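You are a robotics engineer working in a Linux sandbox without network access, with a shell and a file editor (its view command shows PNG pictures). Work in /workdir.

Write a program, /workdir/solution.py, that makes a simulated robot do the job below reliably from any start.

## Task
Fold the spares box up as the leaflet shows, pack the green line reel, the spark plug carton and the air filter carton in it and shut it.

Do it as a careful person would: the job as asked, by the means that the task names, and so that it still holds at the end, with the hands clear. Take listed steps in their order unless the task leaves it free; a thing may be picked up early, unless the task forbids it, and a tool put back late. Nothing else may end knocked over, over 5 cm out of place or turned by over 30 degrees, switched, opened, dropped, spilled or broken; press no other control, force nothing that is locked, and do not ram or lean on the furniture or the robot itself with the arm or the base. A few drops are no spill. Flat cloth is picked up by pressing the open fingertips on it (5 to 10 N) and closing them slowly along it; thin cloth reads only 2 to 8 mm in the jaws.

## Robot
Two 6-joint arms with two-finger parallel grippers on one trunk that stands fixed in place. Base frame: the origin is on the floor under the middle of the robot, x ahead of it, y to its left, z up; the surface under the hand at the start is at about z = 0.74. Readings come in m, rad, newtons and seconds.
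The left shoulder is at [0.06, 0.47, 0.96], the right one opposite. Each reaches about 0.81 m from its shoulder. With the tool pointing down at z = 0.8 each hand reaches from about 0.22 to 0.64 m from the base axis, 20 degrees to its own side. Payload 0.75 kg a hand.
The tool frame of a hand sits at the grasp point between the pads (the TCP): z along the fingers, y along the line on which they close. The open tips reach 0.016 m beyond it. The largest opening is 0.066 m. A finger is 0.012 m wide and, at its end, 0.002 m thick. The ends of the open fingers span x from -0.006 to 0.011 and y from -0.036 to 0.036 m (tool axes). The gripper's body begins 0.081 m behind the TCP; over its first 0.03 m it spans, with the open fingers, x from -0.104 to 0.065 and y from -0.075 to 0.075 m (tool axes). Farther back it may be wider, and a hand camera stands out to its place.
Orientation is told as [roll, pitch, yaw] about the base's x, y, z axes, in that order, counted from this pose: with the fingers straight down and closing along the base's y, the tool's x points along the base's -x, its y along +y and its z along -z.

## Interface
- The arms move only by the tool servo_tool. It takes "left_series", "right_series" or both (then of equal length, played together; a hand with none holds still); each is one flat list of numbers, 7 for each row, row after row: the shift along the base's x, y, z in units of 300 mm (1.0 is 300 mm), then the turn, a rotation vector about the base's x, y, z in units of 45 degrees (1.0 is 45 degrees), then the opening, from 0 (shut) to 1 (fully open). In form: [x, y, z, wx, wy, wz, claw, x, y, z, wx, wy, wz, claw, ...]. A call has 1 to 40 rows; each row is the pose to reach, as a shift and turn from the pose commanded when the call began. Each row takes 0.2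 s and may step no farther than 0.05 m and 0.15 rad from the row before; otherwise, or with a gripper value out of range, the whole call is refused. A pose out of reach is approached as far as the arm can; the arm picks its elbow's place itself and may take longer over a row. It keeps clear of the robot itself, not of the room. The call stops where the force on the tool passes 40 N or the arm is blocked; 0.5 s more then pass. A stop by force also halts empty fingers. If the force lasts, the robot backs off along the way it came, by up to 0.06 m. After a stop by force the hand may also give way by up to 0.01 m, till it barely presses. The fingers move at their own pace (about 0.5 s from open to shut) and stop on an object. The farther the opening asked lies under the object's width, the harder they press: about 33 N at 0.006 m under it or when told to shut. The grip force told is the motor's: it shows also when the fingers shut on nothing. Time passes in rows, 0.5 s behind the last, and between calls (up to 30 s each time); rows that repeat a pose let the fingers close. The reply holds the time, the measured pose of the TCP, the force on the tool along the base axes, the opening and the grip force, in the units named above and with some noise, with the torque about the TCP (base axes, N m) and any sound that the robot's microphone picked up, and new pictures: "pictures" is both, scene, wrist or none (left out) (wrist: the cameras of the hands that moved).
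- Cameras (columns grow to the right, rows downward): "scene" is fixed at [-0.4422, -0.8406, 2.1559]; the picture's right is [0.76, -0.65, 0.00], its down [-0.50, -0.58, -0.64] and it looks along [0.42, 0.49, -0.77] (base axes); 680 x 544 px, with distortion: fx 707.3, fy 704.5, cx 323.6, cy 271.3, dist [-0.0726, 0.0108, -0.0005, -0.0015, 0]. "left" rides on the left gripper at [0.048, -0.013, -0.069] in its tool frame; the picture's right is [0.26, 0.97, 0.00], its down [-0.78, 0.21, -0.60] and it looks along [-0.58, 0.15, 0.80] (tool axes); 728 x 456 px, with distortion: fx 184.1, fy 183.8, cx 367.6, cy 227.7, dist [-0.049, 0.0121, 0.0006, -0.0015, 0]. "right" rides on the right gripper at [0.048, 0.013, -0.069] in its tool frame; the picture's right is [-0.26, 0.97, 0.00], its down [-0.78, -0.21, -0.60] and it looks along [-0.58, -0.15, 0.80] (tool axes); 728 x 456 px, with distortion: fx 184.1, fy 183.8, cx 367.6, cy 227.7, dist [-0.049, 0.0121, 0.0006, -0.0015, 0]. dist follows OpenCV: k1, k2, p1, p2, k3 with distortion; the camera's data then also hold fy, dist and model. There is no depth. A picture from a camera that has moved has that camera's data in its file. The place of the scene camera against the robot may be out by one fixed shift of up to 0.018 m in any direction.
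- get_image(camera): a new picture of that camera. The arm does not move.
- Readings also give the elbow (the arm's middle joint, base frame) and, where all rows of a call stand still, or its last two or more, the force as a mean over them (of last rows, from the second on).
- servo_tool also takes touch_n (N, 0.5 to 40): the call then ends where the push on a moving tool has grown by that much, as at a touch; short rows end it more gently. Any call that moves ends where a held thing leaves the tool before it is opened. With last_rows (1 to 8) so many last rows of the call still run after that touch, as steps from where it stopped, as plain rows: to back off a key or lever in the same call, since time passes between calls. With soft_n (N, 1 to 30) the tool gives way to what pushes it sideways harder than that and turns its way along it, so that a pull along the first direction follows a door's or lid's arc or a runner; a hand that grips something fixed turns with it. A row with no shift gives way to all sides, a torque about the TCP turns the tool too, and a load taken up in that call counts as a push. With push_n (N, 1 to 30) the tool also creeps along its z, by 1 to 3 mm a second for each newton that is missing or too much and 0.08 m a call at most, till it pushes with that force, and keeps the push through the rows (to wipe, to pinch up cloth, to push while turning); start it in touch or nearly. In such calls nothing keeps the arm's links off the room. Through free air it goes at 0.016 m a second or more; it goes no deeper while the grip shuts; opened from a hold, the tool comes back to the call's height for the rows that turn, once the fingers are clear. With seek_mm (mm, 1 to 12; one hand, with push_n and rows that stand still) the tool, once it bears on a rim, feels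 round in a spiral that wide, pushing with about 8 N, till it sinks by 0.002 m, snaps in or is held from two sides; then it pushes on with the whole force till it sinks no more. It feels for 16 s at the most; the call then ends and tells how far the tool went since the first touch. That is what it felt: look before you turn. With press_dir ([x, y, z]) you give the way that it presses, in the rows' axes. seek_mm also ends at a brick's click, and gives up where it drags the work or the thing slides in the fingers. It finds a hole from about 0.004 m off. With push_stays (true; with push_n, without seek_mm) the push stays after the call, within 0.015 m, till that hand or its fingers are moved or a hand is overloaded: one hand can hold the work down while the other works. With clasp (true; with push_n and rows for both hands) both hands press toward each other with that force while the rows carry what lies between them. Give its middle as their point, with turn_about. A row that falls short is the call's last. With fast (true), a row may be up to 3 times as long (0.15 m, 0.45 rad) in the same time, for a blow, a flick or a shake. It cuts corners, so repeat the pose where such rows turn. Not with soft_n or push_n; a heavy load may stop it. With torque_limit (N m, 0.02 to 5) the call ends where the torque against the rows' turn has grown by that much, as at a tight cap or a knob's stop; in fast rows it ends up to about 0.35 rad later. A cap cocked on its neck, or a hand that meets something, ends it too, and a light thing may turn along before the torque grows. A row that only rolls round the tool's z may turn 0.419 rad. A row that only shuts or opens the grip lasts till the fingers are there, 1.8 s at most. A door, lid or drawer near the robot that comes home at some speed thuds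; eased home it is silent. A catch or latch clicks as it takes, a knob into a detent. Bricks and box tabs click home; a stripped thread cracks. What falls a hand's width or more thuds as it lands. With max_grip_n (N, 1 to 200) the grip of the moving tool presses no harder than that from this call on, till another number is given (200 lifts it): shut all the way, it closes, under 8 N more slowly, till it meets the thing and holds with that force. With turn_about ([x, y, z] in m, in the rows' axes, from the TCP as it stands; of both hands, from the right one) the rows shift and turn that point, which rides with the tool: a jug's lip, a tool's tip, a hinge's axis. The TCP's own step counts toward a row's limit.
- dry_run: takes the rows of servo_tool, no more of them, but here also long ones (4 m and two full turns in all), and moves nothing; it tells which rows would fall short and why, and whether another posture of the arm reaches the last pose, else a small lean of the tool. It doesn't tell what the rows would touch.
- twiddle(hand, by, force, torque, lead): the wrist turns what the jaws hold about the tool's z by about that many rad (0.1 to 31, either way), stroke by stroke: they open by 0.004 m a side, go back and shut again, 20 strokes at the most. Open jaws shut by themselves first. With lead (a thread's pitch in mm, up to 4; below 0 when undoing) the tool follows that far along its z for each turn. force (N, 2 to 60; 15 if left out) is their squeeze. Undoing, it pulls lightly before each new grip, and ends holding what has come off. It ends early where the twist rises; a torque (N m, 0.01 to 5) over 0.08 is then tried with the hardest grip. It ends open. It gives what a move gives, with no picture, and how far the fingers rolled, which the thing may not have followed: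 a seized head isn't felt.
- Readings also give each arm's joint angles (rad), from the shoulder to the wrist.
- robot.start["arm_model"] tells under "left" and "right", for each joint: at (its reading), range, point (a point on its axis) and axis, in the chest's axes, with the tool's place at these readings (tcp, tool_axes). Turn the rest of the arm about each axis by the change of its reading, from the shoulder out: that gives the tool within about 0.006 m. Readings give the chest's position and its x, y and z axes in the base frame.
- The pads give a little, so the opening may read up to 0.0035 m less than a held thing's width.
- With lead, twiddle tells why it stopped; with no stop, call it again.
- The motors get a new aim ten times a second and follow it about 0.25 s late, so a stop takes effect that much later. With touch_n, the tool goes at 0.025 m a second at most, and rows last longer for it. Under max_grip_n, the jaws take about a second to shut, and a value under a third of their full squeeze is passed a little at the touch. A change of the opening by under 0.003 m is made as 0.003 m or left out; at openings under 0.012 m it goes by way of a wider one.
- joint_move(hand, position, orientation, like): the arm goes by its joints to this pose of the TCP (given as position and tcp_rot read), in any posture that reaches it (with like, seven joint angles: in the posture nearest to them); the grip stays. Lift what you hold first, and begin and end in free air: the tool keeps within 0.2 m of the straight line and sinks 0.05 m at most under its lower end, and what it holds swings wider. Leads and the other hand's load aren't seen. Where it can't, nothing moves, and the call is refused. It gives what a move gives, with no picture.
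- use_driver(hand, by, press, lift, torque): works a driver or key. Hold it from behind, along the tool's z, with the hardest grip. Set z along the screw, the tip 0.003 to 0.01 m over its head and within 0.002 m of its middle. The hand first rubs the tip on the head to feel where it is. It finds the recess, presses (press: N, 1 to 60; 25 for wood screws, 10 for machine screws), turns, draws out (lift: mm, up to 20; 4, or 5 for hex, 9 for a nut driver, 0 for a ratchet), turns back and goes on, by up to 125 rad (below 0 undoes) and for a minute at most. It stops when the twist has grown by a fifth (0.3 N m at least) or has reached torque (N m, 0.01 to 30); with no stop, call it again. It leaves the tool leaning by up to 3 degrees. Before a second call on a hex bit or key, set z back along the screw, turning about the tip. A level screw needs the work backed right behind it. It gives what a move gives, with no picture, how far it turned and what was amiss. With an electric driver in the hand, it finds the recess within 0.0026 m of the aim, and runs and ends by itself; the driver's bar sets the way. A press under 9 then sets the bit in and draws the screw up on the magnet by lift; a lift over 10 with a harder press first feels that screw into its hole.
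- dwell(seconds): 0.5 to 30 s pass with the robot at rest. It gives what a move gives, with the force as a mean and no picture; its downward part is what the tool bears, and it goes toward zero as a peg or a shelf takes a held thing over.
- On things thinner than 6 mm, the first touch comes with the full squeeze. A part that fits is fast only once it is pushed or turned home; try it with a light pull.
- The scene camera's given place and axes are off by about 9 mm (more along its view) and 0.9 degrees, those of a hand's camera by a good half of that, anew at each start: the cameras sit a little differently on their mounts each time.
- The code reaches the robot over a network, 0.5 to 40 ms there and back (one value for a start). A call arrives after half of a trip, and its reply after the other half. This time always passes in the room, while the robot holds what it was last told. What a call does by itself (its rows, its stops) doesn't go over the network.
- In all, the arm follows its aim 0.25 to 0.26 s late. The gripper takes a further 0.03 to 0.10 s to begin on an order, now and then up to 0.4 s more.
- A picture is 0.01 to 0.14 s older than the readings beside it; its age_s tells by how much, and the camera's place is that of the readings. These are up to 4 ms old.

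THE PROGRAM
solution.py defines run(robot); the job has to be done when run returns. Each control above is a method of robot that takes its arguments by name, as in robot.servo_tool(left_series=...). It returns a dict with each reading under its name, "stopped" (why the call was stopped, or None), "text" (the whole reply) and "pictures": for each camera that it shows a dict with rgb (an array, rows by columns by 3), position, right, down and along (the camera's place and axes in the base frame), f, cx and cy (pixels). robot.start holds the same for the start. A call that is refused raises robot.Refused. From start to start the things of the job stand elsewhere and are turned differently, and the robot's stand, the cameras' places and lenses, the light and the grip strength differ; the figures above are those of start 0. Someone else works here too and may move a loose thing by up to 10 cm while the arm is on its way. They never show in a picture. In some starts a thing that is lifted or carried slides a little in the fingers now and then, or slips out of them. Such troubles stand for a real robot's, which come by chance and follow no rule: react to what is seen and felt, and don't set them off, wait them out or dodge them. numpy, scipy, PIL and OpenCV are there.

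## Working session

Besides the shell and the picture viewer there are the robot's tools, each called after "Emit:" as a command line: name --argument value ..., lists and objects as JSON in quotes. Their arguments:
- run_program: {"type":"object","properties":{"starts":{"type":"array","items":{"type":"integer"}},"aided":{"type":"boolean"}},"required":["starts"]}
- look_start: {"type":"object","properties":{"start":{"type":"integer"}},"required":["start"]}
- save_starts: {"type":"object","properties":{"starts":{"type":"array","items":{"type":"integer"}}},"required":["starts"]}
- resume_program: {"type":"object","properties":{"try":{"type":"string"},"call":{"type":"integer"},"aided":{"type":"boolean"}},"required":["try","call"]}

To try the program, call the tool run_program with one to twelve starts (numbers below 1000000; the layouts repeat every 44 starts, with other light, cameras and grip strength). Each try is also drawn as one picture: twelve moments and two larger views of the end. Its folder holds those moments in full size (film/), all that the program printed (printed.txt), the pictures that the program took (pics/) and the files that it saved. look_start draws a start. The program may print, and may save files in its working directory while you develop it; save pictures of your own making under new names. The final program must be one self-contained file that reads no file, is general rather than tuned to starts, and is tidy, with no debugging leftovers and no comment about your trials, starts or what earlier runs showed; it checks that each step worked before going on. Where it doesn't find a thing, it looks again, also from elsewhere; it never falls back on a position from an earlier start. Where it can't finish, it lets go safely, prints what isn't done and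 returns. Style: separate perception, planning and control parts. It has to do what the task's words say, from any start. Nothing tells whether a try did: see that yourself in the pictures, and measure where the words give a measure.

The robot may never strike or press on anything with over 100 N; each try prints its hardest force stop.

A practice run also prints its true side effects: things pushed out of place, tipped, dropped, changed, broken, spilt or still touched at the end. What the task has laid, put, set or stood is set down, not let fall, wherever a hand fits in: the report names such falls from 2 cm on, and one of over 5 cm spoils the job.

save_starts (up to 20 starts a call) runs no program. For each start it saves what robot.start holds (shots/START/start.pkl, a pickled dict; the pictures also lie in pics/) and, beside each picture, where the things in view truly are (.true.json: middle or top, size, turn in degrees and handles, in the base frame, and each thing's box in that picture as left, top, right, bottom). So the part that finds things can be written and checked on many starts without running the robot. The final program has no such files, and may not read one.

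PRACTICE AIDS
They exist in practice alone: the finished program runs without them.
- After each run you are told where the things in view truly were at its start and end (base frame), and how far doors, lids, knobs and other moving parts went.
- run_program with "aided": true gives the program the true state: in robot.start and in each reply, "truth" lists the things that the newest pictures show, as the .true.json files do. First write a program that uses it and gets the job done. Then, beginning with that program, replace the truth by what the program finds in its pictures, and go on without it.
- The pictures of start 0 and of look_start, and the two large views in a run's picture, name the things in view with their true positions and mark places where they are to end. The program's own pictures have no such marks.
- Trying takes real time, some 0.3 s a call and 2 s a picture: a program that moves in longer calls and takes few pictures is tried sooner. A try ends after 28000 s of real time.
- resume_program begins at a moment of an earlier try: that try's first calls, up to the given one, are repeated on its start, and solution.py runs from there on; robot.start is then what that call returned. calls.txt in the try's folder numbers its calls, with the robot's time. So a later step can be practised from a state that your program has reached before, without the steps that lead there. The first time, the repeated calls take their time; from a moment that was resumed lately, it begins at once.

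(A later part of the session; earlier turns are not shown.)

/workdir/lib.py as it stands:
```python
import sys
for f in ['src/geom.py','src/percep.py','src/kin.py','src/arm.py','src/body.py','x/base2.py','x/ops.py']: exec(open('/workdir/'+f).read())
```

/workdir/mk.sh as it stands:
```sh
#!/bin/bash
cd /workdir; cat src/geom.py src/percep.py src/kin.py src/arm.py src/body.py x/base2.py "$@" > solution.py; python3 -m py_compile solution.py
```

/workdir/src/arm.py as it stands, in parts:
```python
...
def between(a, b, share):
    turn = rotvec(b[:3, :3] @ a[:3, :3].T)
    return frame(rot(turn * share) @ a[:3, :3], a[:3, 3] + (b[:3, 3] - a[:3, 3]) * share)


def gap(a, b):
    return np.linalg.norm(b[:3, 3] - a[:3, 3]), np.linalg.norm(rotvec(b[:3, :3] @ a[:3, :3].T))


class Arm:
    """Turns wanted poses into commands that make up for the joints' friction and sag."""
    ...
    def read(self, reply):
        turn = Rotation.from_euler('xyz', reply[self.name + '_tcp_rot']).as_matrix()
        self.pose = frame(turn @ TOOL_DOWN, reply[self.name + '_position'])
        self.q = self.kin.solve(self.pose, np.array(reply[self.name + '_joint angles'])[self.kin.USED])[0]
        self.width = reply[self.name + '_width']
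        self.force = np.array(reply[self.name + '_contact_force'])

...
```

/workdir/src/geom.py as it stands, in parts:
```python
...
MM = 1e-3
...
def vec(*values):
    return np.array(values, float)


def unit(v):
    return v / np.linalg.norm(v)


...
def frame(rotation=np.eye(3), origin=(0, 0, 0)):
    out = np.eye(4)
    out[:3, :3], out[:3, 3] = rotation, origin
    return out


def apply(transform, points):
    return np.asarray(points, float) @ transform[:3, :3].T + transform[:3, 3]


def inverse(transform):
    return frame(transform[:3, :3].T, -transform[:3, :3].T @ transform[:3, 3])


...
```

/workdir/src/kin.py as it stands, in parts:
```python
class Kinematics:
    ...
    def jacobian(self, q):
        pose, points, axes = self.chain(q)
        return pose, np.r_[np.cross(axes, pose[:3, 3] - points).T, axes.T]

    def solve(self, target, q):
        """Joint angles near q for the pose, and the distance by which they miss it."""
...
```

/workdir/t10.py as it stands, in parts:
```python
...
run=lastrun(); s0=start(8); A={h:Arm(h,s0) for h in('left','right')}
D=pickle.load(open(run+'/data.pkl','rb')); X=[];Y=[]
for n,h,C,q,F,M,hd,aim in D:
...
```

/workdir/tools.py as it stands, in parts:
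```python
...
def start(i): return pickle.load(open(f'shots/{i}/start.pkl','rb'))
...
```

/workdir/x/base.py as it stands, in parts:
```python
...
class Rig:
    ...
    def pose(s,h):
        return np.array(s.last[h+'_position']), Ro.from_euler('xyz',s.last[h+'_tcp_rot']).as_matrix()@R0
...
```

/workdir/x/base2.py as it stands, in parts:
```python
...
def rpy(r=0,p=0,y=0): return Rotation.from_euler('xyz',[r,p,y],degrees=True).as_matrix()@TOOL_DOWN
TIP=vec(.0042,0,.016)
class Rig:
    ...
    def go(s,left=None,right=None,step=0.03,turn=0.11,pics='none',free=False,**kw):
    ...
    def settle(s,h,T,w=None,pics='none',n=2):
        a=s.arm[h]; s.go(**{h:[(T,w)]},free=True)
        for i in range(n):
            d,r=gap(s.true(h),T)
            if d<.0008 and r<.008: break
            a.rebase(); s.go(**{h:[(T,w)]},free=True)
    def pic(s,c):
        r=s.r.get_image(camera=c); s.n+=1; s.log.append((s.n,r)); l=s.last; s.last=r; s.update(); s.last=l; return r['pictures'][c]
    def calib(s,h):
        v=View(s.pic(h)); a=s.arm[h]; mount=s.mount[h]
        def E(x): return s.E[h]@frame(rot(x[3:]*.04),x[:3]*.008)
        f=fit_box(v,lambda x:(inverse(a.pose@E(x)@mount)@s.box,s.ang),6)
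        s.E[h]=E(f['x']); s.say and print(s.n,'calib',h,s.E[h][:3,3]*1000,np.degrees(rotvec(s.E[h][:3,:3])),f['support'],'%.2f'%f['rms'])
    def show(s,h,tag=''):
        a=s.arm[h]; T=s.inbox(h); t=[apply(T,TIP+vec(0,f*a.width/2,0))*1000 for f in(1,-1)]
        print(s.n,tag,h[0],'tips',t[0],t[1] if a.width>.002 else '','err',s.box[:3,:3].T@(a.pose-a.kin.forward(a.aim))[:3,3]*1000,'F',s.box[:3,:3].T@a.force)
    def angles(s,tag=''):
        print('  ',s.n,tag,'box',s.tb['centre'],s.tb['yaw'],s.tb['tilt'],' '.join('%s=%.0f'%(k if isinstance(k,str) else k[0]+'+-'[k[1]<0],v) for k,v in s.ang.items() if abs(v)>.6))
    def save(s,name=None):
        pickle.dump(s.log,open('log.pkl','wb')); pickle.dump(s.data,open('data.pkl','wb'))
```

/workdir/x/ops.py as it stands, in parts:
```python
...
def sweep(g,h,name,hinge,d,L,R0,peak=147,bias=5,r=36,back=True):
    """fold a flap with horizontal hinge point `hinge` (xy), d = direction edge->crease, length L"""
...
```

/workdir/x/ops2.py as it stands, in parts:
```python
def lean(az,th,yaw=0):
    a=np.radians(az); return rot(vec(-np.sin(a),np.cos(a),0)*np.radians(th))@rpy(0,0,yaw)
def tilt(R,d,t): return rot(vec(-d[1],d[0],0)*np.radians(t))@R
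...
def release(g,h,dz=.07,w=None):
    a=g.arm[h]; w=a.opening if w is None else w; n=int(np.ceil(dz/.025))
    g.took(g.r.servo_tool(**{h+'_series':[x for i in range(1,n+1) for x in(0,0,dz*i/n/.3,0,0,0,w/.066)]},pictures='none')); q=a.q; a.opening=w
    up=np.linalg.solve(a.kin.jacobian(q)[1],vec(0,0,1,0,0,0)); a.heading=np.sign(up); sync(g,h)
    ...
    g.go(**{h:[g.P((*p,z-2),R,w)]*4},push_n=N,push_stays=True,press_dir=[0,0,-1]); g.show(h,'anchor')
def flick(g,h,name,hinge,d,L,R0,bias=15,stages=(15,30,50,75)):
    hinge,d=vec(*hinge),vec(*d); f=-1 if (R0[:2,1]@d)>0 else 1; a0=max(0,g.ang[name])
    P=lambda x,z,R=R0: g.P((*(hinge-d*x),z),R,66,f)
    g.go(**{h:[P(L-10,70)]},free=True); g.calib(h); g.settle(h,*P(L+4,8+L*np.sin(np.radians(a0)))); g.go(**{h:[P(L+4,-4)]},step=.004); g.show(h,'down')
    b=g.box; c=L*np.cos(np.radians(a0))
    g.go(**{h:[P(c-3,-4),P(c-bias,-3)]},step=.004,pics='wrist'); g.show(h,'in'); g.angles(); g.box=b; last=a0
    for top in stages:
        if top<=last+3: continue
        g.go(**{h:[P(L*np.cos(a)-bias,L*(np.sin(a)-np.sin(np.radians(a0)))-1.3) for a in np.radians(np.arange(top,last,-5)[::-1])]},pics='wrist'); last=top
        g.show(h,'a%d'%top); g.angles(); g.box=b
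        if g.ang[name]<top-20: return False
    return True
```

View /workdir/v/a.png

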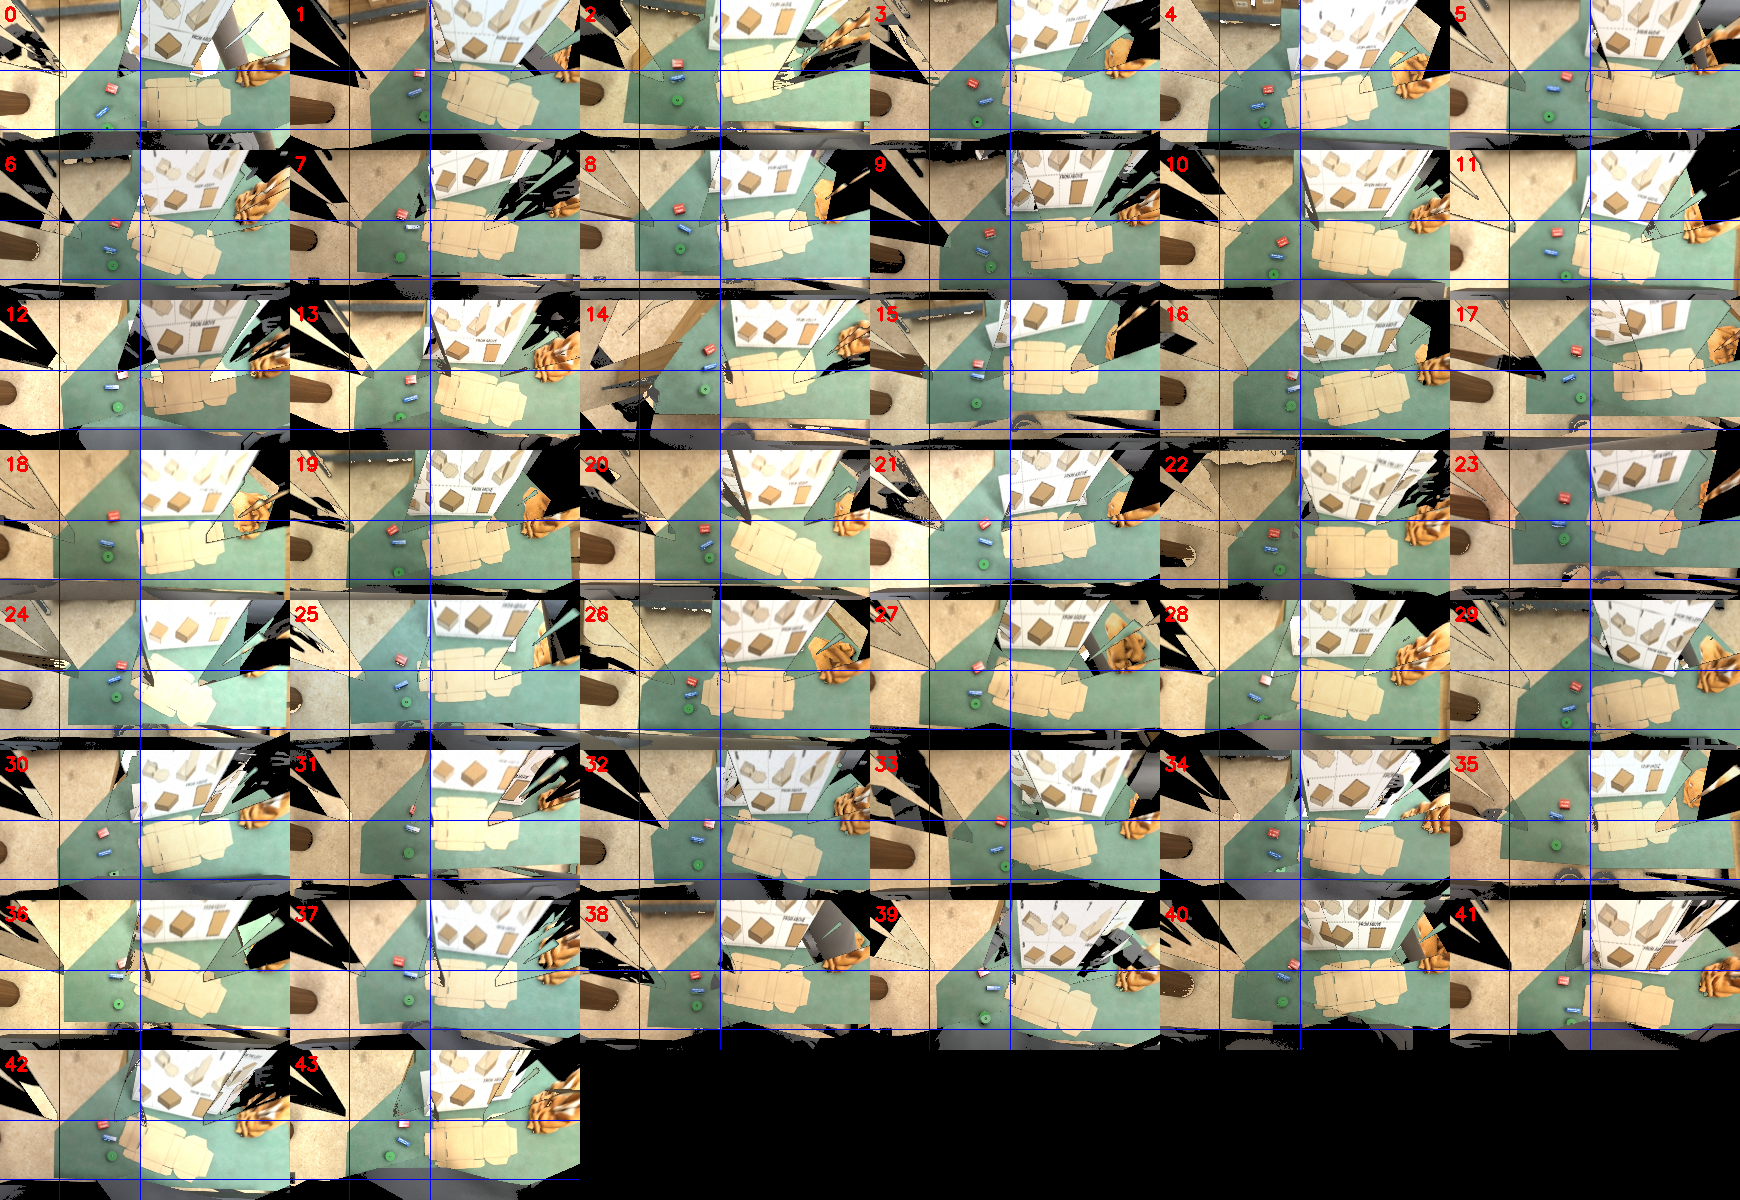

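```bash
cd /workdir && cat > t12.py <<'E'
from lib import *
from tools import *
rows=[]
for run in sorted(glob.glob('runs/*start8')):
    try: D=pickle.load(open(run+'/data.pkl','rb'))
    except Exception as e: continue
    s0=start(8); A={h:Arm(h,s0) for h in('left','right')}
    if run[5:8] not in('020','021','022','023','024','025','026','027','028','034','035'): continue
    for n,h,C,q,F,T,head,aim in D:
        k=A[h].kin; qc=k.solve(C,q)[0]; J=k.jacobian(q)[1]
        rows.append((int(run[5:8]),n,h=='left',*(qc-q),*(J.T@np.r_[F,T]),*head))
R=np.array(rows,float); print(R.shape)
np.set_printoptions(precision=3,suppress=True)
import cv2
im=np.full((600,1200,3),255,np.uint8)
for j in range(6):
    x=R[:,3+j]; y=R[:,9+j]; p=np.polyfit(x,y,1); print(j,p,np.std(y-np.polyval(p,x)),np.std(y))
    ox,oy=(j%3)*400+200,(j//3)*300+150; sx=180/np.abs(x).max(); sy=130/np.abs(y).max()
    cv2.line(im,(ox-190,oy),(ox+190,oy),(0,0,0)); cv2.line(im,(ox,oy-140),(ox,oy+140),(0,0,0)); cv2.putText(im,'%d x%.3f y%.1f'%(j,np.abs(x).max(),np.abs(y).max()),(ox-190,oy-130),0,.5,(0,0,0))
    for a,b,l in zip(x,y,R[:,2]): cv2.circle(im,(int(ox+a*sx),int(oy-b*sy)),2,(255,0,0) if l else (0,0,255),-1)
cv2.imwrite('v/a.png',im)
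E
python3 t12.py
```

```text
(102, 21)
0 [-60.973  -0.095] 0.3982818412881626 0.7196729218556777
1 [-129.345   -3.97 ] 2.493968013392723 3.7035536890360565
2 [-143.238   -1.665] 0.9926153092610275 1.9176240108307236
3 [-22.483  -0.074] 0.19570174490949693 0.25907671783976743
4 [-77.611  -0.008] 1.1191348098632266 1.5048570499699696
5 [-5.152  0.008] 0.04881194498720477 0.0641327385018369
```

View /workdir/v/a.png

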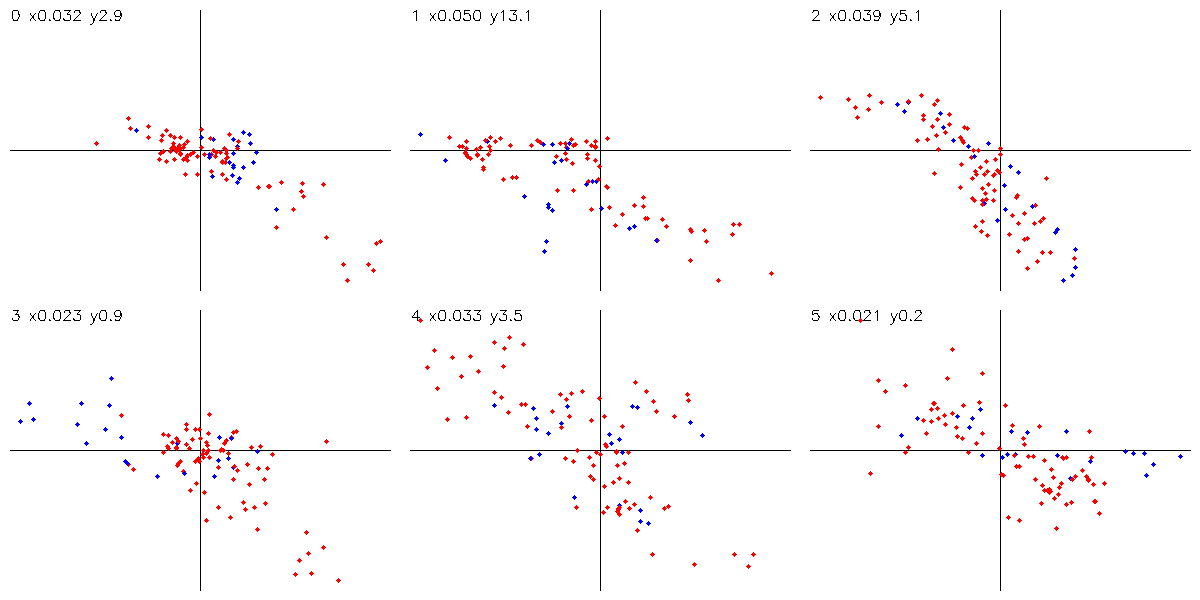

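```bash
cd /workdir && cat >> x/ops2.py <<'E'
STIFF=vec(90,330,230,35,120,10)
def give(g,h,F):
    a=g.arm[h]; J=a.kin.jacobian(a.q)[1]; Jt=J[:3]+np.cross(J[3:].T,a.pose[:3,:3]@TIP).T
    return Jt@((Jt.T@vec(*F))/STIFF)
def toward(g,h,p,extra=0,yaw=None,least=0,flip=False):
    """box-axes rotation leaning toward the shoulder as much as reach needs"""
    s=vec(.06,.47 if h=='left' else -.47)-apply(g.box,vec(*p,0)*MM)[:2]; r=np.linalg.norm(s)
    az=np.degrees(np.arctan2(*(g.box[:2,:2].T@s)[::-1])); th=max(least,np.degrees(np.arcsin(max(0,r-.585)/.223)))+extra
    return lean(az,th,az-180*(not flip) if yaw is None else yaw)
def anchor(g,h,p,R,w=50,N=22,cal=True,z=1.35):
    g.go(**{h:[g.P((*p,80),R,w)]},free=True)
    if cal: g.calib(h)
    g.go(**{h:[g.P((*p,z+10),R,w)]},free=True); g.go(**{h:[g.P((*p,z-2),R,w)]},step=.005); d=unit(give(g,h,(0,0,-1)))
    g.go(**{h:[g.P((*p,z-2),R,w)]*4},push_n=N*-d[2],push_stays=True,press_dir=list(d)); g.show(h,'anchor')
def drag(g,target,pl=(0,95),pr=(0,-150)):
    b0=g.box; Rl=toward(g,'left',pl,least=15); Rr=toward(g,'right',pr,least=10,yaw=0); H={'left':(pl,Rl),'right':(pr,Rr)}; off={}
    g.go(**{h:[g.P((*p,70),R,0)] for h,(p,R) in H.items()},free=True)
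    for h in H: g.calib(h)
    g.go(**{h:[g.P((*p,10),R,0)] for h,(p,R) in H.items()},free=True)
    def at(h,b):
        p,R=H[h]; T=g.P((*p,1.35),R,0)[0]; T[:3,3]+=apply(b,vec(*p,0)*MM)-apply(g.box,vec(*p,0)*MM)+give(g,h,(0,0,-9)); return T,0
    g.go(**{h:[at(h,b0)] for h in H},step=.005); [g.show(h) for h in H]
    g.go(**{h:[at(h,between(b0,target,s)) for s in np.linspace(0,1,9)[1:]] for h in H},pics='wrist'); aim=target
    for i in range(3):
        d,r=gap(g.box,target); g.angles()
        if d<.005 and r<.03: break
        aim=target@inverse(g.box)@aim; g.go(**{h:[at(h,aim)] for h in H},pics='wrist',step=.008)
    for h in H: release(g,h)
def fold(g,h,name,hinge,d,L,R0,R1=None,shift=(0,0),bias=15,peaks=(175,),w=66,tries=4):
    hinge,d,shift=vec(*hinge),vec(*d),vec(*shift); f=-1 if (R0[:2,1]@d)>0 else 1; R1=R0 if R1 is None else R1; r=L-9
    P=lambda x,z,R=R0,s=0,w=w: g.P((*(hinge+shift*s-d*x),z),R,w,f)
    for k in range(tries):
        a0=np.radians(max(0,g.ang[name])); c,z0=L*np.cos(a0)+1.35*np.sin(a0),L*np.sin(a0); low=max(-4,z0-14)
        g.go(**{h:[P(c,60)]},free=True); g.calib(h); g.settle(h,*P(c+5,8+z0)); g.go(**{h:[P(c+5,low)]},step=.004)
        b=g.box; way=[P(c-3,low),P(c-bias,low+1)]+[P(L*np.cos(a)-bias,L*np.sin(a)-z0+max(low,-1.3)) for a in np.arange(a0+.09,.8,.09)]
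        g.go(**{h:way+[P(1.35,r)]},step=.005,pics='wrist'); g.angles('lift'); 
        if g.ang[name]>60: break
        g.go(**{h:[P(1,60)]},pics='wrist'); g.angles('slipped')
    else: g.save(); raise SystemExit
    last=90
    for peak in peaks:
        g.go(**{h:[P(r*np.cos(a)+1.35*np.sin(a),r*np.sin(a)-1.35*np.cos(a),between(frame(R0),frame(R1),s)[:3,:3],s,w+(25-w)*s) for a in np.radians(np.arange(peak,last,-10)[::-1]) for s in [min(1,(np.degrees(a)-90)/40)]]},step=.008,pics='wrist'); g.show(h,'p%d'%peak); g.angles(); last=peak
    g.go(**{h:[P(-r+4,r/2,R1,1,25),P(-r/2,L+10,R1,1,25),P(-r/2,80,R1,1,25)]},pics='wrist'); g.angles('set')
E
cat > x/e12.py <<'E'
def run(robot):
    g=Rig(robot,8); h='right'
    drag(g,frame(np.eye(3),(.38,-.04,.7414)))
    g.go(right=[g.P((110,-60,90),tilt(rpy(0,0,-90),(0,-1),10),66)],pics='wrist'); g.calib(h)
    anchor(g,'left',(-70,-30),toward(g,'left',(-70,-30),least=20))
    R=tilt(rpy(0,0,-90),(0,-1),10)
    fold(g,h,('side',1),(81.5,-45),(-1,0),45.5,tilt(R,(-1,0),-15),tilt(R,(-1,0),-5),peaks=(150,165,180))
    g.pic('scene'); g.save()
E
./mk.sh x/ops2.py x/e12.py
```

```text
(no output)
```

Emit:
run_program --starts '[8]' --aided true

```text
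start 8: the program ran to its end; ended at 63 s after 52 calls; force stops 0; side effects: spares box is still touched; spares box right side is still touched; picture: runs/036_start8/film.png
truly, at the start (base frame, m): spares box middle [0.425, -0.163, 0.741], turned -169.0 degrees; green line reel middle [0.348, 0.196, 0.749], turned -109.0 degrees; spares box inside top [0.425, -0.165, 0.743], turned -169.0 degrees; spark plug carton middle [0.446, 0.175, 0.749], turned -116.0 degrees; air filter carton middle [0.539, 0.202, 0.748], turned -74.0 degrees; spares box inner wall middle [0.397, -0.02, 0.741], turned to 0.0 degrees (shut 90.0, open 0.0); spares box right side middle [0.323, -0.183, 0.741], turned to 0.0 degrees (shut 90.0, open 0.0); spares box right front ear middle [0.304, -0.088, 0.741], turned to -0.0 degrees (shut 90.0, open 0.0); spares box wall top middle [0.402, -0.045, 0.741], turned to -0.0 degrees (shut 90.0, open 0.0); spares box front wall middle [0.407, -0.071, 0.741], turned to -0.0 degrees (shut 90.0, open 0.0); spares box right back ear middle [0.341, -0.275, 0.741], turned to 0.0 degrees (shut 90.0, open 0.0); spares box left front ear middle [0.509, -0.048, 0.741], turned to -0.0 degrees (shut 90.0, open 0.0); spares box back wall middle [0.443, -0.256, 0.741], turned to -0.0 degrees (shut 90.0, open 0.0); spares box left side middle [0.527, -0.143, 0.741], turned to 0.0 degrees (shut 90.0, open 0.0); spares box right lid wing middle [0.369, -0.364, 0.741], turned to 0.0 degrees (shut 90.0, open 0.0); spares box left back ear middle [0.545, -0.235, 0.741], turned to 0.0 degrees (shut 90.0, open 0.0)
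truly, at the end (base frame, m): spares box middle [0.367, -0.054, 0.741], turned 174.0 degrees; green line reel middle [0.348, 0.196, 0.749], turned -109.0 degrees; spares box inside top [0.367, -0.055, 0.743], turned 174.0 degrees; spark plug carton middle [0.446, 0.175, 0.749], turned -116.0 degrees; air filter carton middle [0.539, 0.202, 0.748], turned -74.0 degrees; spares box right side middle [0.264, -0.043, 0.741], turned to -0.0 degrees (shut 90.0, open 0.0); spares box right back ear middle [0.254, -0.136, 0.742], turned to 0.1 degrees (shut 90.0, open 0.0); spares box back wall middle [0.358, -0.147, 0.742], turned to 0.0 degrees (shut 90.0, open 0.0); spares box left back ear middle [0.461, -0.157, 0.742], turned to 0.0 degrees (shut 90.0, open 0.0); spares box left side middle [0.471, -0.064, 0.742], turned to 0.6 degrees (shut 90.0, open 0.0); spares box right front ear middle [0.274, 0.054, 0.742], turned to 0.0 degrees (shut 90.0, open 0.0); spares box front wall middle [0.377, 0.04, 0.742], turned to 0.0 degrees (shut 90.0, open 0.0); spares box right lid wing middle [0.255, -0.229, 0.742], turned to 0.2 degrees (shut 90.0, open 0.0); spares box wall top middle [0.38, 0.066, 0.742], turned to -0.0 degrees (shut 90.0, open 0.0); spares box left lid wing middle [0.441, -0.248, 0.742], turned to 0.1 degrees (shut 90.0, open 0.0); spares box lid middle [0.348, -0.236, 0.742], turned to -0.0 degrees (shut 90.0, open 0.0)
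truly, parts that move: spares box inner wall turns from 90 (shut) to 0 (open) degrees: 0 at the start, 0 to 0.1 on the way, 0.1 at the end; spares box right side turns from 90 (shut) to 0 (open) degrees: 0 at the start, 0 to 0 on the way, -0 at the end; spares box right front ear turns from 90 (shut) to 0 (open) degrees: -0 at the start, -0 to -0 on the way, 0 at the end; spares box wall top turns from 90 (shut) to 0 (open) degrees: -0 at the start, -0 to 0.1 on the way, -0 at the end; spares box front wall turns from 90 (shut) to 0 (open) degrees: -0 at the start, -0 to -0 on the way, 0 at the end; spares box right back ear turns from 90 (shut) to 0 (open) degrees: 0 at the start, 0 to 0.1 on the way, 0.1 at the end; spares box left front ear turns from 90 (shut) to 0 (open) degrees: -0 at the start, -0 to -0 on the way, 0 at the end; spares box back wall turns from 90 (shut) to 0 (open) degrees: -0 at the start, -0 to -0 on the way, 0 at the end
7  l tips [ 0.6 97.3  3.5]  err [ 3.7 -5.1 18.2] F [ 1.2 -0.5 10.7]
7  r tips [  -3.3 -150.6    1.6]  err [3.1 0.6 7.2] F [-3.6 -0.4 20.3]
   8  box [0.39, -0.065, 0.742] -175.0 0 
   9  box [0.381, -0.04, 0.742] -178.0 0 
   10  box [0.378, -0.039, 0.742] -180.0 0 
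21 anchor l tips [-45.9 -25.4   3.8] [-91.4 -45.5   3.6] err [ 0.9 -4.8  4.5] F [-0.5  1.1 15.6]
   28 lift box [0.373, -0.044, 0.741] 179.0 0 
   29 slipped box [0.373, -0.044, 0.741] 179.0 0 
   36 lift box [0.371, -0.048, 0.741] 177.0 0 
   37 slipped box [0.371, -0.048, 0.741] 177.0 0 
   43 lift box [0.369, -0.052, 0.741] 175.0 0 
   44 slipped box [0.369, -0.052, 0.741] 175.0 0 
   51 lift box [0.367, -0.054, 0.741] 174.0 0 
   52 slipped box [0.367, -0.054, 0.741] 174.0 0
```

```bash
cd /workdir && cat > t12.py <<'E'
from lib import *
from tools import *
np.set_printoptions(precision=2,suppress=True)
for run in('runs/035_start8','runs/036_start8'):
    D=pickle.load(open(run+'/data.pkl','rb')); s0=start(8); A={h:Arm(h,s0) for h in('left','right')}
    for n,h,C,q,F,T,head,aim in D:
        if h=='left' or n>30 or (run[7]=='6' and n>22): continue
        k=A[h].kin; qc=k.solve(C,q)[0]; J=k.jacobian(q)[1]
        print(n,' '.join('%6.1f'%x for x in(qc-q)*1000),'|',' '.join('%6.2f'%x for x in J.T@np.r_[F,T]),'|',F)
E
python3 t12.py
```

```text
3    4.6   -2.3  -28.7    0.5   10.4    4.9 |  -0.08   0.44   1.58  -0.01   1.05  -0.06 | [-4.1 -3.7  0.3]
10    1.9    2.0  -39.4    7.3   16.0    7.6 |   0.26   1.11   2.05  -0.13   1.49  -0.09 | [-5.7 -5.  -0.2]
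12   -3.7   -3.8  -28.6   -1.7    6.6   -7.1 |   0.10   0.85   2.11   0.04   1.82   0.05 | [-6.8 -5.6  1.6]
13    5.2  -30.1  -11.1    3.1   -1.5   -5.5 |   0.35   1.28   1.39   0.05   0.79   0.06 | [-3.6 -2.2 -0.9]
14    4.6   -0.4  -14.3    2.3    4.1   -2.0 |  -0.66  -3.01  -0.92  -0.12   0.63   0.13 | [-1.5 -2.6  6.3]
15   26.1  -26.6    6.1   11.9   17.3    6.9 |  -2.95  -2.94  -4.62  -0.87  -3.09  -0.06 | [14.8  5.7 -0.2]
16   30.6  -33.6   -2.8   14.0   27.3    7.3 |  -2.74  -0.46  -3.33  -0.86  -3.14  -0.01 | [13.7  5.3 -4.5]
17   21.8  -33.8   -6.1    6.2   11.9    7.1 |  -0.78  -0.54  -1.88  -0.24  -1.57  -0.06 | [ 6.4  3.7 -1.6]
20   -2.3   -6.7  -26.0   -0.4    8.6   -8.0 |  -0.13   0.56   1.85  -0.07   1.57   0.07 | [-5.9 -5.5  0.8]
22   -4.5   -7.5   -5.9    1.1    4.6    2.3 |  -0.22  -1.40  -1.11  -0.05  -0.35  -0.03 | [2.  1.1 1.9]
23   -3.4  -28.8  -13.5   -0.2    3.3    6.3 |  -0.09   0.84   0.04  -0.06  -0.42  -0.08 | [ 1.4  0.8 -2.2]
24   -5.2  -27.4  -13.7    6.4   -7.1    2.0 |   0.32   1.13   1.19   0.01   0.61  -0.03 | [-2.7 -1.6 -1. ]
25   -4.5   -3.1   -8.6   -0.1    1.0   -4.2 |   0.28  -3.13  -1.45   0.15   0.15   0.08 | [-0.5  0.4  5.8]
26   22.3  -32.1   11.1   13.3    9.6    6.5 |  -1.99  -1.78  -3.97  -0.57  -2.82  -0.13 | [12.9  5.9 -1.8]
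27   25.3  -30.8   -4.0   12.5   28.1    6.2 |  -2.59  -0.44  -3.16  -0.77  -2.80  -0.05 | [12.5  4.3 -4. ]
28   31.2  -33.9   -5.3   13.6   24.6    6.8 |  -2.11   0.02  -3.00  -0.72  -2.81  -0.08 | [12.1  5.  -4.7]
29   31.8  -35.8    4.0   15.5    6.9    5.2 |  -2.07  -0.90  -2.85  -0.68  -2.17  -0.02 | [10.   3.5 -1.7]
30   29.7  -32.4    2.8   17.3    3.5    2.7 |  -2.59  -0.97  -2.54  -0.91  -1.74   0.02 | [ 9.4  1.8 -0.7]
3   -1.8   -4.7   -2.6   -1.5   -0.6   -2.8 |   0.24  -0.26  -0.19   0.13   0.00   0.05 | [-0.1  0.7  0.7]
6   -5.1   -2.9  -19.5    2.5    2.8   -8.3 |   0.35   0.28   1.45   0.10   0.82   0.04 | [-4.  -0.6  1.3]
7   -3.0   12.4    3.9   -3.3  -10.7    0.2 |   0.07  -7.55  -2.58   0.12   0.45   0.05 | [-3.5 -1.1 20.3]
8   41.4    8.2   -1.7   17.7   -3.1    0.4 |  -2.83  -4.94  -1.11  -0.81   0.63  -0.08 | [ 0.9 -8.  13.8]
9   46.2    8.8   -2.4    6.7   -0.6   15.0 |  -2.58  -4.87  -1.04  -0.77   0.69  -0.07 | [ 1.  -7.5 13.6]
10   41.6  -11.0   11.1    6.2    2.2   15.4 |  -2.82  -4.03  -3.68  -0.88  -0.95  -0.03 | [ 8.4 -1.2  7.3]
15   -3.6   -6.4  -22.6   -0.9    3.3   12.0 |   0.31   0.57   1.84  -0.15   1.27  -0.07 | [-5.4 -4.   0.3]
22   -3.1  -10.6  -18.0    1.6    3.0    5.9 |   0.94   0.65   2.00   0.04   1.89  -0.04 | [-8.2 -5.3  1.1]
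```

```bash
cd /workdir
python3 - <<'E'
s=open('/workdir/x/ops2.py').read()
s=s.replace("STIFF=vec(90,330,230,35,120,10)","STIFF=vec(90,330,230,50,120,10)")
s=s.replace("def anchor(g,h,p,R,w=50,N=22,cal=True,z=1.35):\n    g.go(**{h:[g.P((*p,80)","def anchor(g,h,p,R,w=50,N=22,cal=True,z=1.35,side=(0,0)):\n    g.go(**{h:[g.P((*p,80)")
s=s.replace("d=unit(give(g,h,(0,0,-1)))","F=g.box[:3,:3]@vec(*side,-N); d=unit(give(g,h,F))").replace("push_n=N*-d[2]","push_n=float(min(30,F@d))")
s+='''
def trial(g,h,name,hinge,d,L,R0,F,stages=(12,20,30,45),w=66,dry=0):
    hinge,d=vec(*hinge),vec(*d); f=-1 if (R0[:2,1]@d)>0 else 1
    def P(x,z,F=0,N=0):
        T,ww=g.P((*(hinge-d*x),z),R0,w,f); T[:3,3]+=give(g,h,g.box[:3,:3]@vec(*d*F,-N)); return T,ww
    a0=np.radians(max(0,g.ang[name])); c,z0=L*np.cos(a0)+1.35*np.sin(a0),L*np.sin(a0)
    g.go(**{h:[P(c,60)]},free=True); g.calib(h); g.settle(h,*P(c+4,8+z0)); g.go(**{h:[P(c+4,-1.3,0,3)]},step=.004); b=g.box
    g.go(**{h:[P(c,-1.3,2,3),P(c,-1.3,F,3)]},step=.008,pics='wrist'); g.show(h,'in'); g.angles(); g.box=b; last=np.degrees(a0); out=''
    for top in stages:
        if top<last+2: continue
        g.go(**{h:[P(L*np.cos(a),L*np.sin(a)-z0-1.3,F) for a in np.radians(np.arange(top,last,-4)[::-1])]},pics='wrist'); last=top
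        g.show(h,'a%d=%.1f'%(top,g.ang[name])); g.box=b
        if g.ang[name]<top-12: break
    g.go(**{h:[P(L+8,L*np.sin(np.radians(last))+5)]},step=.015); g.go(**{h:[P(L+8,60)]},pics='wrist'); g.angles('set')
'''
open('/workdir/x/ops2.py','w').write(s)
E
cat > x/e13.py <<'E'
def run(robot):
    g=Rig(robot,8); h='right'
    g.go(right=[g.P((110,-60,90),rpy(0,0,-90),66)],pics='wrist'); g.calib(h); print(give(g,h,(-10,0,0))*1000,give(g,h,(0,0,-10))*1000)
    anchor(g,'left',(-70,-45),toward(g,'left',(-70,-45),least=20),N=26,side=(6,0))
    for t,F in((-15,12),(-6,12),(-6,18)):
        trial(g,h,('side',1),(81.5,-55),(-1,0),45.5,tilt(rpy(0,0,-90),(-1,0),t),F)
        if g.ang['side',1]>3: break
    g.save()
E
./mk.sh x/ops2.py x/e13.py; sed -n 10,16p runs/036_start8/calls.txt
```

```text
10 11.6 s servo_tool
11 12.8 s servo_tool
12 13.5 s joint_move
13 14.6 s servo_tool
14 15.3 s joint_move
15 18.8 s servo_tool
16 18.8 s get_image
```

Emit:
resume_program --try "036_start8" --call 14 --aided true

```text
start 8: the program ran to its end; ended at 39 s after 21 calls; force stops 0; side effects: spares box is still touched; spares box right side is still touched; picture: runs/037_start8/film.png
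truly, at the start (base frame, m): spares box middle [0.425, -0.163, 0.741], turned -169.0 degrees; green line reel middle [0.348, 0.196, 0.749], turned -109.0 degrees; spares box inside top [0.425, -0.165, 0.743], turned -169.0 degrees; spark plug carton middle [0.446, 0.175, 0.749], turned -116.0 degrees; air filter carton middle [0.539, 0.202, 0.748], turned -74.0 degrees; spares box inner wall middle [0.397, -0.02, 0.741], turned to 0.0 degrees (shut 90.0, open 0.0); spares box right side middle [0.323, -0.183, 0.741], turned to 0.0 degrees (shut 90.0, open 0.0); spares box right front ear middle [0.304, -0.088, 0.741], turned to -0.0 degrees (shut 90.0, open 0.0); spares box wall top middle [0.402, -0.045, 0.741], turned to -0.0 degrees (shut 90.0, open 0.0); spares box front wall middle [0.407, -0.071, 0.741], turned to -0.0 degrees (shut 90.0, open 0.0); spares box right back ear middle [0.341, -0.275, 0.741], turned to 0.0 degrees (shut 90.0, open 0.0); spares box left front ear middle [0.509, -0.048, 0.741], turned to -0.0 degrees (shut 90.0, open 0.0); spares box back wall middle [0.443, -0.256, 0.741], turned to -0.0 degrees (shut 90.0, open 0.0); spares box left side middle [0.527, -0.143, 0.741], turned to 0.0 degrees (shut 90.0, open 0.0); spares box right lid wing middle [0.369, -0.364, 0.741], turned to 0.0 degrees (shut 90.0, open 0.0); spares box left back ear middle [0.545, -0.235, 0.741], turned to 0.0 degrees (shut 90.0, open 0.0)
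truly, at the end (base frame, m): spares box middle [0.374, -0.043, 0.741], turned 179.0 degrees; spares box inside top [0.374, -0.045, 0.743], turned 179.0 degrees; spark plug carton middle [0.446, 0.175, 0.749], turned -116.0 degrees; spares box right side middle [0.27, -0.041, 0.741], turned to -0.0 degrees (shut 90.0, open 0.0); spares box right back ear middle [0.268, -0.135, 0.742], turned to 0.0 degrees (shut 90.0, open 0.0); spares box back wall middle [0.372, -0.137, 0.741], turned to 0.0 degrees (shut 90.0, open 0.0); spares box left back ear middle [0.476, -0.139, 0.747], turned to 0.0 degrees (shut 90.0, open 0.0); spares box left side middle [0.477, -0.045, 0.747], turned to 14.7 degrees (shut 90.0, open 0.0); spares box right front ear middle [0.272, 0.055, 0.742], turned to 0.0 degrees (shut 90.0, open 0.0); spares box right lid wing middle [0.277, -0.228, 0.742], turned to 0.2 degrees (shut 90.0, open 0.0); spares box front wall middle [0.376, 0.051, 0.742], turned to 0.0 degrees (shut 90.0, open 0.0); spares box left lid wing middle [0.465, -0.231, 0.742], turned to 0.1 degrees (shut 90.0, open 0.0); spares box lid middle [0.371, -0.226, 0.742], turned to -0.0 degrees (shut 90.0, open 0.0); spares box left front ear middle [0.479, 0.052, 0.747], turned to 0.0 degrees (shut 90.0, open 0.0); spares box wall top middle [0.376, 0.077, 0.742], turned to -0.0 degrees (shut 90.0, open 0.0); spares box inner wall middle [0.377, 0.102, 0.742], turned to 0.1 degrees (shut 90.0, open 0.0)
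truly, parts that move: spares box inner wall turns from 90 (shut) to 0 (open) degrees: 0 at the start, 0 to 0.1 on the way, 0.1 at the end; spares box right side turns from 90 (shut) to 0 (open) degrees: 0 at the start, 0 to 0 on the way, -0 at the end; spares box right front ear turns from 90 (shut) to 0 (open) degrees: -0 at the start, -0 to -0 on the way, 0 at the end; spares box wall top turns from 90 (shut) to 0 (open) degrees: -0 at the start, -0 to 0.1 on the way, -0 at the end; spares box front wall turns from 90 (shut) to 0 (open) degrees: -0 at the start, -0 to -0 on the way, 0 at the end; spares box right back ear turns from 90 (shut) to 0 (open) degrees: 0 at the start, 0 to 0 on the way, 0 at the end; spares box left front ear turns from 90 (shut) to 0 (open) degrees: -0 at the start, -0 to -0 on the way, 0 at the end; spares box back wall turns from 90 (shut) to 0 (open) degrees: -0 at the start, -0 to -0 on the way, 0 at the end
[-23.7  17.9  -4.3] [ -4.3  -4.  -13.3]
9 anchor l tips [-45.3 -40.4   4.4] [-90.9 -60.3   4.6] err [ 1.7 -4.6  5.3] F [-2.3  1.4 17. ]
   IK miss right 0.006
   IK miss right 0.006
   IK miss right 0.009
15 in r tips [127.6 -55.3  -0.4] [ 63.5 -52.1  14.5] err [ 27.9 -18.6   7.3] F [14.2  1.1  4. ]
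   15  box [0.375, -0.041, 0.741] 180.0 0 
16 a12=4.6 r tips [127.9 -54.    3.1] [ 63.8 -51.5  18. ] err [ 27.5 -21.6  -1.7] F [19.9  6.8 -2.8]
17 a20=9.7 r tips [127.1 -54.3   6.9] [ 62.9 -51.7  21.8] err [ 28.  -21.6  -4. ] F [17.6  4.3 -3. ]
18 a30=18.9 r tips [125.3 -54.5  14.2] [ 61.1 -52.   29.1] err [ 29.5 -21.7  -4. ] F [18.1  5.  -3.1]
19 a45=39.9 r tips [117.3 -54.9  28.4] [ 53.2 -52.4  43.5] err [ 28.8 -21.9   0.7] F [16.   2.8  1.5]
   IK miss right 0.019
   IK miss right 0.035
   21 set box [0.374, -0.043, 0.741] 179.0 0 side+=15
```

```bash
cd /workdir
python3 - <<'E'
s=open('/workdir/x/ops2.py').read()
s=s[:s.index('def flick(')]+s[s.index('STIFF='):s.index('def fold(')]
s=s[:s.index('def anchor(')]+s[s.index('STIFF='):]
s+='''
def fold(g,h,name,hinge,d,L,R0,R1=None,shift=(0,0),F=12,peaks=(175,),w=66,w1=30,tries=4,hold=0,lift_only=False):
    hinge,d,shift=vec(*hinge),vec(*d),vec(*shift); f=-1 if (R0[:2,1]@d)>0 else 1; R1=R0 if R1 is None else R1; r=L-9
    def P(x,z,F=0,N=0,s=0):
        T,ww=g.P((*(hinge+shift*s-d*x),z),between(frame(R0),frame(R1),s)[:3,:3],w+(w1-w)*s,f); T[:3,3]+=give(g,h,g.box[:3,:3]@vec(*d*F,-N)); return T,ww
    g.go(**{h:[P(L,60)]},free=True)
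    for k in range(tries):
        g.calib(h); a0=np.radians(max(0,g.ang[name])); c,z0=L*np.cos(a0)+1.35*np.sin(a0),L*np.sin(a0); g.angles('before')
        g.settle(h,*P(c+5,8+z0))
        if z0>6:
            if lift_only: return
            break
        g.go(**{h:[P(c+4,-1.3,0,3)]},step=.004)
        g.go(**{h:[P(c,-1.3,2,3),P(c,-1.3,F,3)]+[P(L*np.cos(a),L*np.sin(a)-z0-1.3,F) for a in np.arange(a0+.07,.86,.07)]},step=.008)
        g.go(**{h:[P(L+4,L*.75+3),P(L+4,55)]},step=.015,free=False)
    else: g.save(); raise SystemExit
    low=max(z0-12,0); way=[P(c+5,low),P(c,low,2)]
    way+=[P(L*np.cos(a),min(r,L*np.sin(a)-z0+low),5) for a in np.arange(a0,1.5,.14)]
    g.go(**{h:way},step=.008,pics='wrist'); g.show(h,'up'); g.angles(); last=90
    for peak in peaks:
        g.go(**{h:[P(r*np.cos(a)+1.35*np.sin(a),r*np.sin(a)-1.35*np.cos(a),5*np.sin(a),-6*np.cos(a),min(1,(np.degrees(a)-90)/40)) for a in np.radians(np.arange(peak,last,-10)[::-1])]},step=.008,pics='wrist'); g.show(h,'p%d'%peak); g.angles(); last=peak
    if hold: g.r.dwell(seconds=hold)
    g.go(**{h:[P(-r*.8,r*.6,s=1),P(-r*.4,r,s=1),P(-r*.2,L+10,s=1),P(-r*.2,80,s=1)]},pics='wrist'); g.angles('set')
'''
open('/workdir/x/ops2.py','w').write(s)
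E
cat > x/e13.py <<'E'
def run(robot):
    g=Rig(robot,8); h='right'
    g.go(right=[g.P((110,-60,90),rpy(0,0,-90),66)],pics='wrist'); g.calib(h)
    anchor(g,'left',(-70,-45),toward(g,'left',(-70,-45),least=20),N=26,side=(6,0))
    R=tilt(rpy(0,0,-90),(0,-1),5)
    fold(g,h,('side',1),(81.5,-55),(-1,0),45.5,tilt(R,(-1,0),-15),shift=(0,10),peaks=(150,165,180))
    g.pic('scene'); g.save()
E
./mk.sh x/ops2.py x/e13.py
```

```text
(no output)
```

Emit:
resume_program --try "036_start8" --call 14 --aided true

```text
start 8: the program ran to its end; ended at 47 s after 27 calls; force stops 0; side effects: spares box is still touched; spares box right side is still touched; picture: runs/038_start8/film.png
truly, at the start (base frame, m): spares box middle [0.425, -0.163, 0.741], turned -169.0 degrees; green line reel middle [0.348, 0.196, 0.749], turned -109.0 degrees; spares box inside top [0.425, -0.165, 0.743], turned -169.0 degrees; spark plug carton middle [0.446, 0.175, 0.749], turned -116.0 degrees; air filter carton middle [0.539, 0.202, 0.748], turned -74.0 degrees; spares box inner wall middle [0.397, -0.02, 0.741], turned to 0.0 degrees (shut 90.0, open 0.0); spares box right side middle [0.323, -0.183, 0.741], turned to 0.0 degrees (shut 90.0, open 0.0); spares box right front ear middle [0.304, -0.088, 0.741], turned to -0.0 degrees (shut 90.0, open 0.0); spares box wall top middle [0.402, -0.045, 0.741], turned to -0.0 degrees (shut 90.0, open 0.0); spares box front wall middle [0.407, -0.071, 0.741], turned to -0.0 degrees (shut 90.0, open 0.0); spares box right back ear middle [0.341, -0.275, 0.741], turned to 0.0 degrees (shut 90.0, open 0.0); spares box left front ear middle [0.509, -0.048, 0.741], turned to -0.0 degrees (shut 90.0, open 0.0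); spares box back wall middle [0.443, -0.256, 0.741], turned to -0.0 degrees (shut 90.0, open 0.0); spares box left side middle [0.527, -0.143, 0.741], turned to 0.0 degrees (shut 90.0, open 0.0); spares box right lid wing middle [0.369, -0.364, 0.741], turned to 0.0 degrees (shut 90.0, open 0.0); spares box left back ear middle [0.545, -0.235, 0.741], turned to 0.0 degrees (shut 90.0, open 0.0)
truly, at the end (base frame, m): spares box middle [0.375, -0.043, 0.741], turned 179.0 degrees; green line reel middle [0.348, 0.196, 0.749], turned -109.0 degrees; spares box inside top [0.375, -0.045, 0.743], turned 179.0 degrees; spark plug carton middle [0.446, 0.175, 0.749], turned -116.0 degrees; spares box right side middle [0.271, -0.042, 0.741], turned to -0.0 degrees (shut 90.0, open 0.0); spares box right back ear middle [0.27, -0.136, 0.742], turned to 0.0 degrees (shut 90.0, open 0.0); spares box back wall middle [0.374, -0.137, 0.742], turned to 0.0 degrees (shut 90.0, open 0.0); spares box left back ear middle [0.464, -0.137, 0.762], turned to -8.6 degrees (shut 90.0, open 0.0); spares box left side middle [0.462, -0.044, 0.764], turned to 77.1 degrees (shut 90.0, open 0.0); spares box right front ear middle [0.272, 0.055, 0.742], turned to 0.0 degrees (shut 90.0, open 0.0); spares box right lid wing middle [0.279, -0.228, 0.742], turned to 0.2 degrees (shut 90.0, open 0.0); spares box front wall middle [0.376, 0.051, 0.742], turned to 0.0 degrees (shut 90.0, open 0.0); spares box lid middle [0.373, -0.226, 0.742], turned to -0.0 degrees (shut 90.0, open 0.0); spares box left front ear middle [0.467, 0.052, 0.762], turned to -8.6 degrees (shut 90.0, open 0.0); spares box left lid wing middle [0.467, -0.23, 0.742], turned to 0.1 degrees (shut 90.0, open 0.0); spares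 box wall top middle [0.376, 0.077, 0.742], turned to -0.0 degrees (shut 90.0, open 0.0)
truly, parts that move: spares box inner wall turns from 90 (shut) to 0 (open) degrees: 0 at the start, 0 to 0.1 on the way, 0.1 at the end; spares box right side turns from 90 (shut) to 0 (open) degrees: 0 at the start, 0 to 0 on the way, -0 at the end; spares box right front ear turns from 90 (shut) to 0 (open) degrees: -0 at the start, -0 to -0 on the way, 0 at the end; spares box wall top turns from 90 (shut) to 0 (open) degrees: -0 at the start, -0 to -0 on the way, -0 at the end; spares box front wall turns from 90 (shut) to 0 (open) degrees: -0 at the start, -0 to -0 on the way, 0 at the end; spares box right back ear turns from 90 (shut) to 0 (open) degrees: 0 at the start, 0 to 0 on the way, 0 at the end; spares box left front ear turns from 90 (shut) to 0 (open) degrees: -0 at the start, -24.6 to -0 on the way, -8.6 at the end; spares box back wall turns from 90 (shut) to 0 (open) degrees: -0 at the start, -0 to -0 on the way, 0 at the end
9 anchor l tips [-45.4 -40.4   4.5] [-91.  -60.5   4.8] err [ 1.5 -4.7  5.4] F [-3.4  2.3 17.2]
   11 before box [0.374, -0.041, 0.741] 180.0 0 
   18 before box [0.375, -0.043, 0.741] 179.0 0 side+=19
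22 up r tips [ 85.6 -53.3  30.4] [ 21.8 -52.3  46.7] err [ 9.9 -6.3 -1.6] F [11.1  5.3 -3.4]
   22  box [0.375, -0.043, 0.741] 179.0 0 side+=87
23 p150 r tips [ 57.2 -47.9  25.9] [ 27.7 -47.6  33. ] err [13.3 -3.9 12.9] F [ 6.7 -0.3  7.5]
   23  box [0.375, -0.043, 0.741] 179.0 0 front ear+=-4 back ear+=-4 side+=137
24 p165 r tips [ 56.5 -47.1  22.7] [ 27.5 -46.8  29.5] err [14.2 -1.  18.4] F [ 1.8 -2.3 15.7]
   24  box [0.375, -0.043, 0.741] 179.0 0 front ear+=-14 back ear+=-14 side+=142
25 p180 r tips [ 57.9 -45.8  19.3] [ 29.1 -45.5  25.9] err [14.2  2.2 24.1] F [-3.  -5.6 20.5]
   25  box [0.375, -0.043, 0.741] 179.0 0 front ear+=-25 back ear+=-25 side+=146
   26 set box [0.375, -0.043, 0.741] 179.0 0 front ear+=-9 back ear+=-9 side+=77
```

```bash
cd /workdir
sed -i 's/    if hold: g.r.dwell(seconds=hold)/    for k in range(int(np.ceil(hold\/30))): g.r.dwell(seconds=min(30,hold))\n    if hold: g.pic(h); g.angles("held %d"%hold)/; s/np.arange(a0,1.5,.14)\]/np.arange(a0,1.5,.14)]+[P(1.35,r,4)]/' x/ops2.py
cat > x/e13.py <<'E'
import time
def run(robot):
    g=Rig(robot,8); h='right'
    release(g,'left'); g.pic(h); g.calib(h)
    anchor(g,'left',(-70,-45),toward(g,'left',(-70,-45),least=20),N=18)
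    R=tilt(rpy(0,0,-90),(0,-1),5)
    for hold in(10,30,60,120):
        t=time.time(); fold(g,h,('side',1),(81.5,-45),(-1,0),45.5,tilt(R,(-1,0),-15),peaks=(143,),hold=hold); print('real',time.time()-t)
    g.r.dwell(seconds=30); g.pic(h); g.angles('30 s later'); g.save()
E
./mk.sh x/ops2.py x/e13.py
```

```text
(no output)
```

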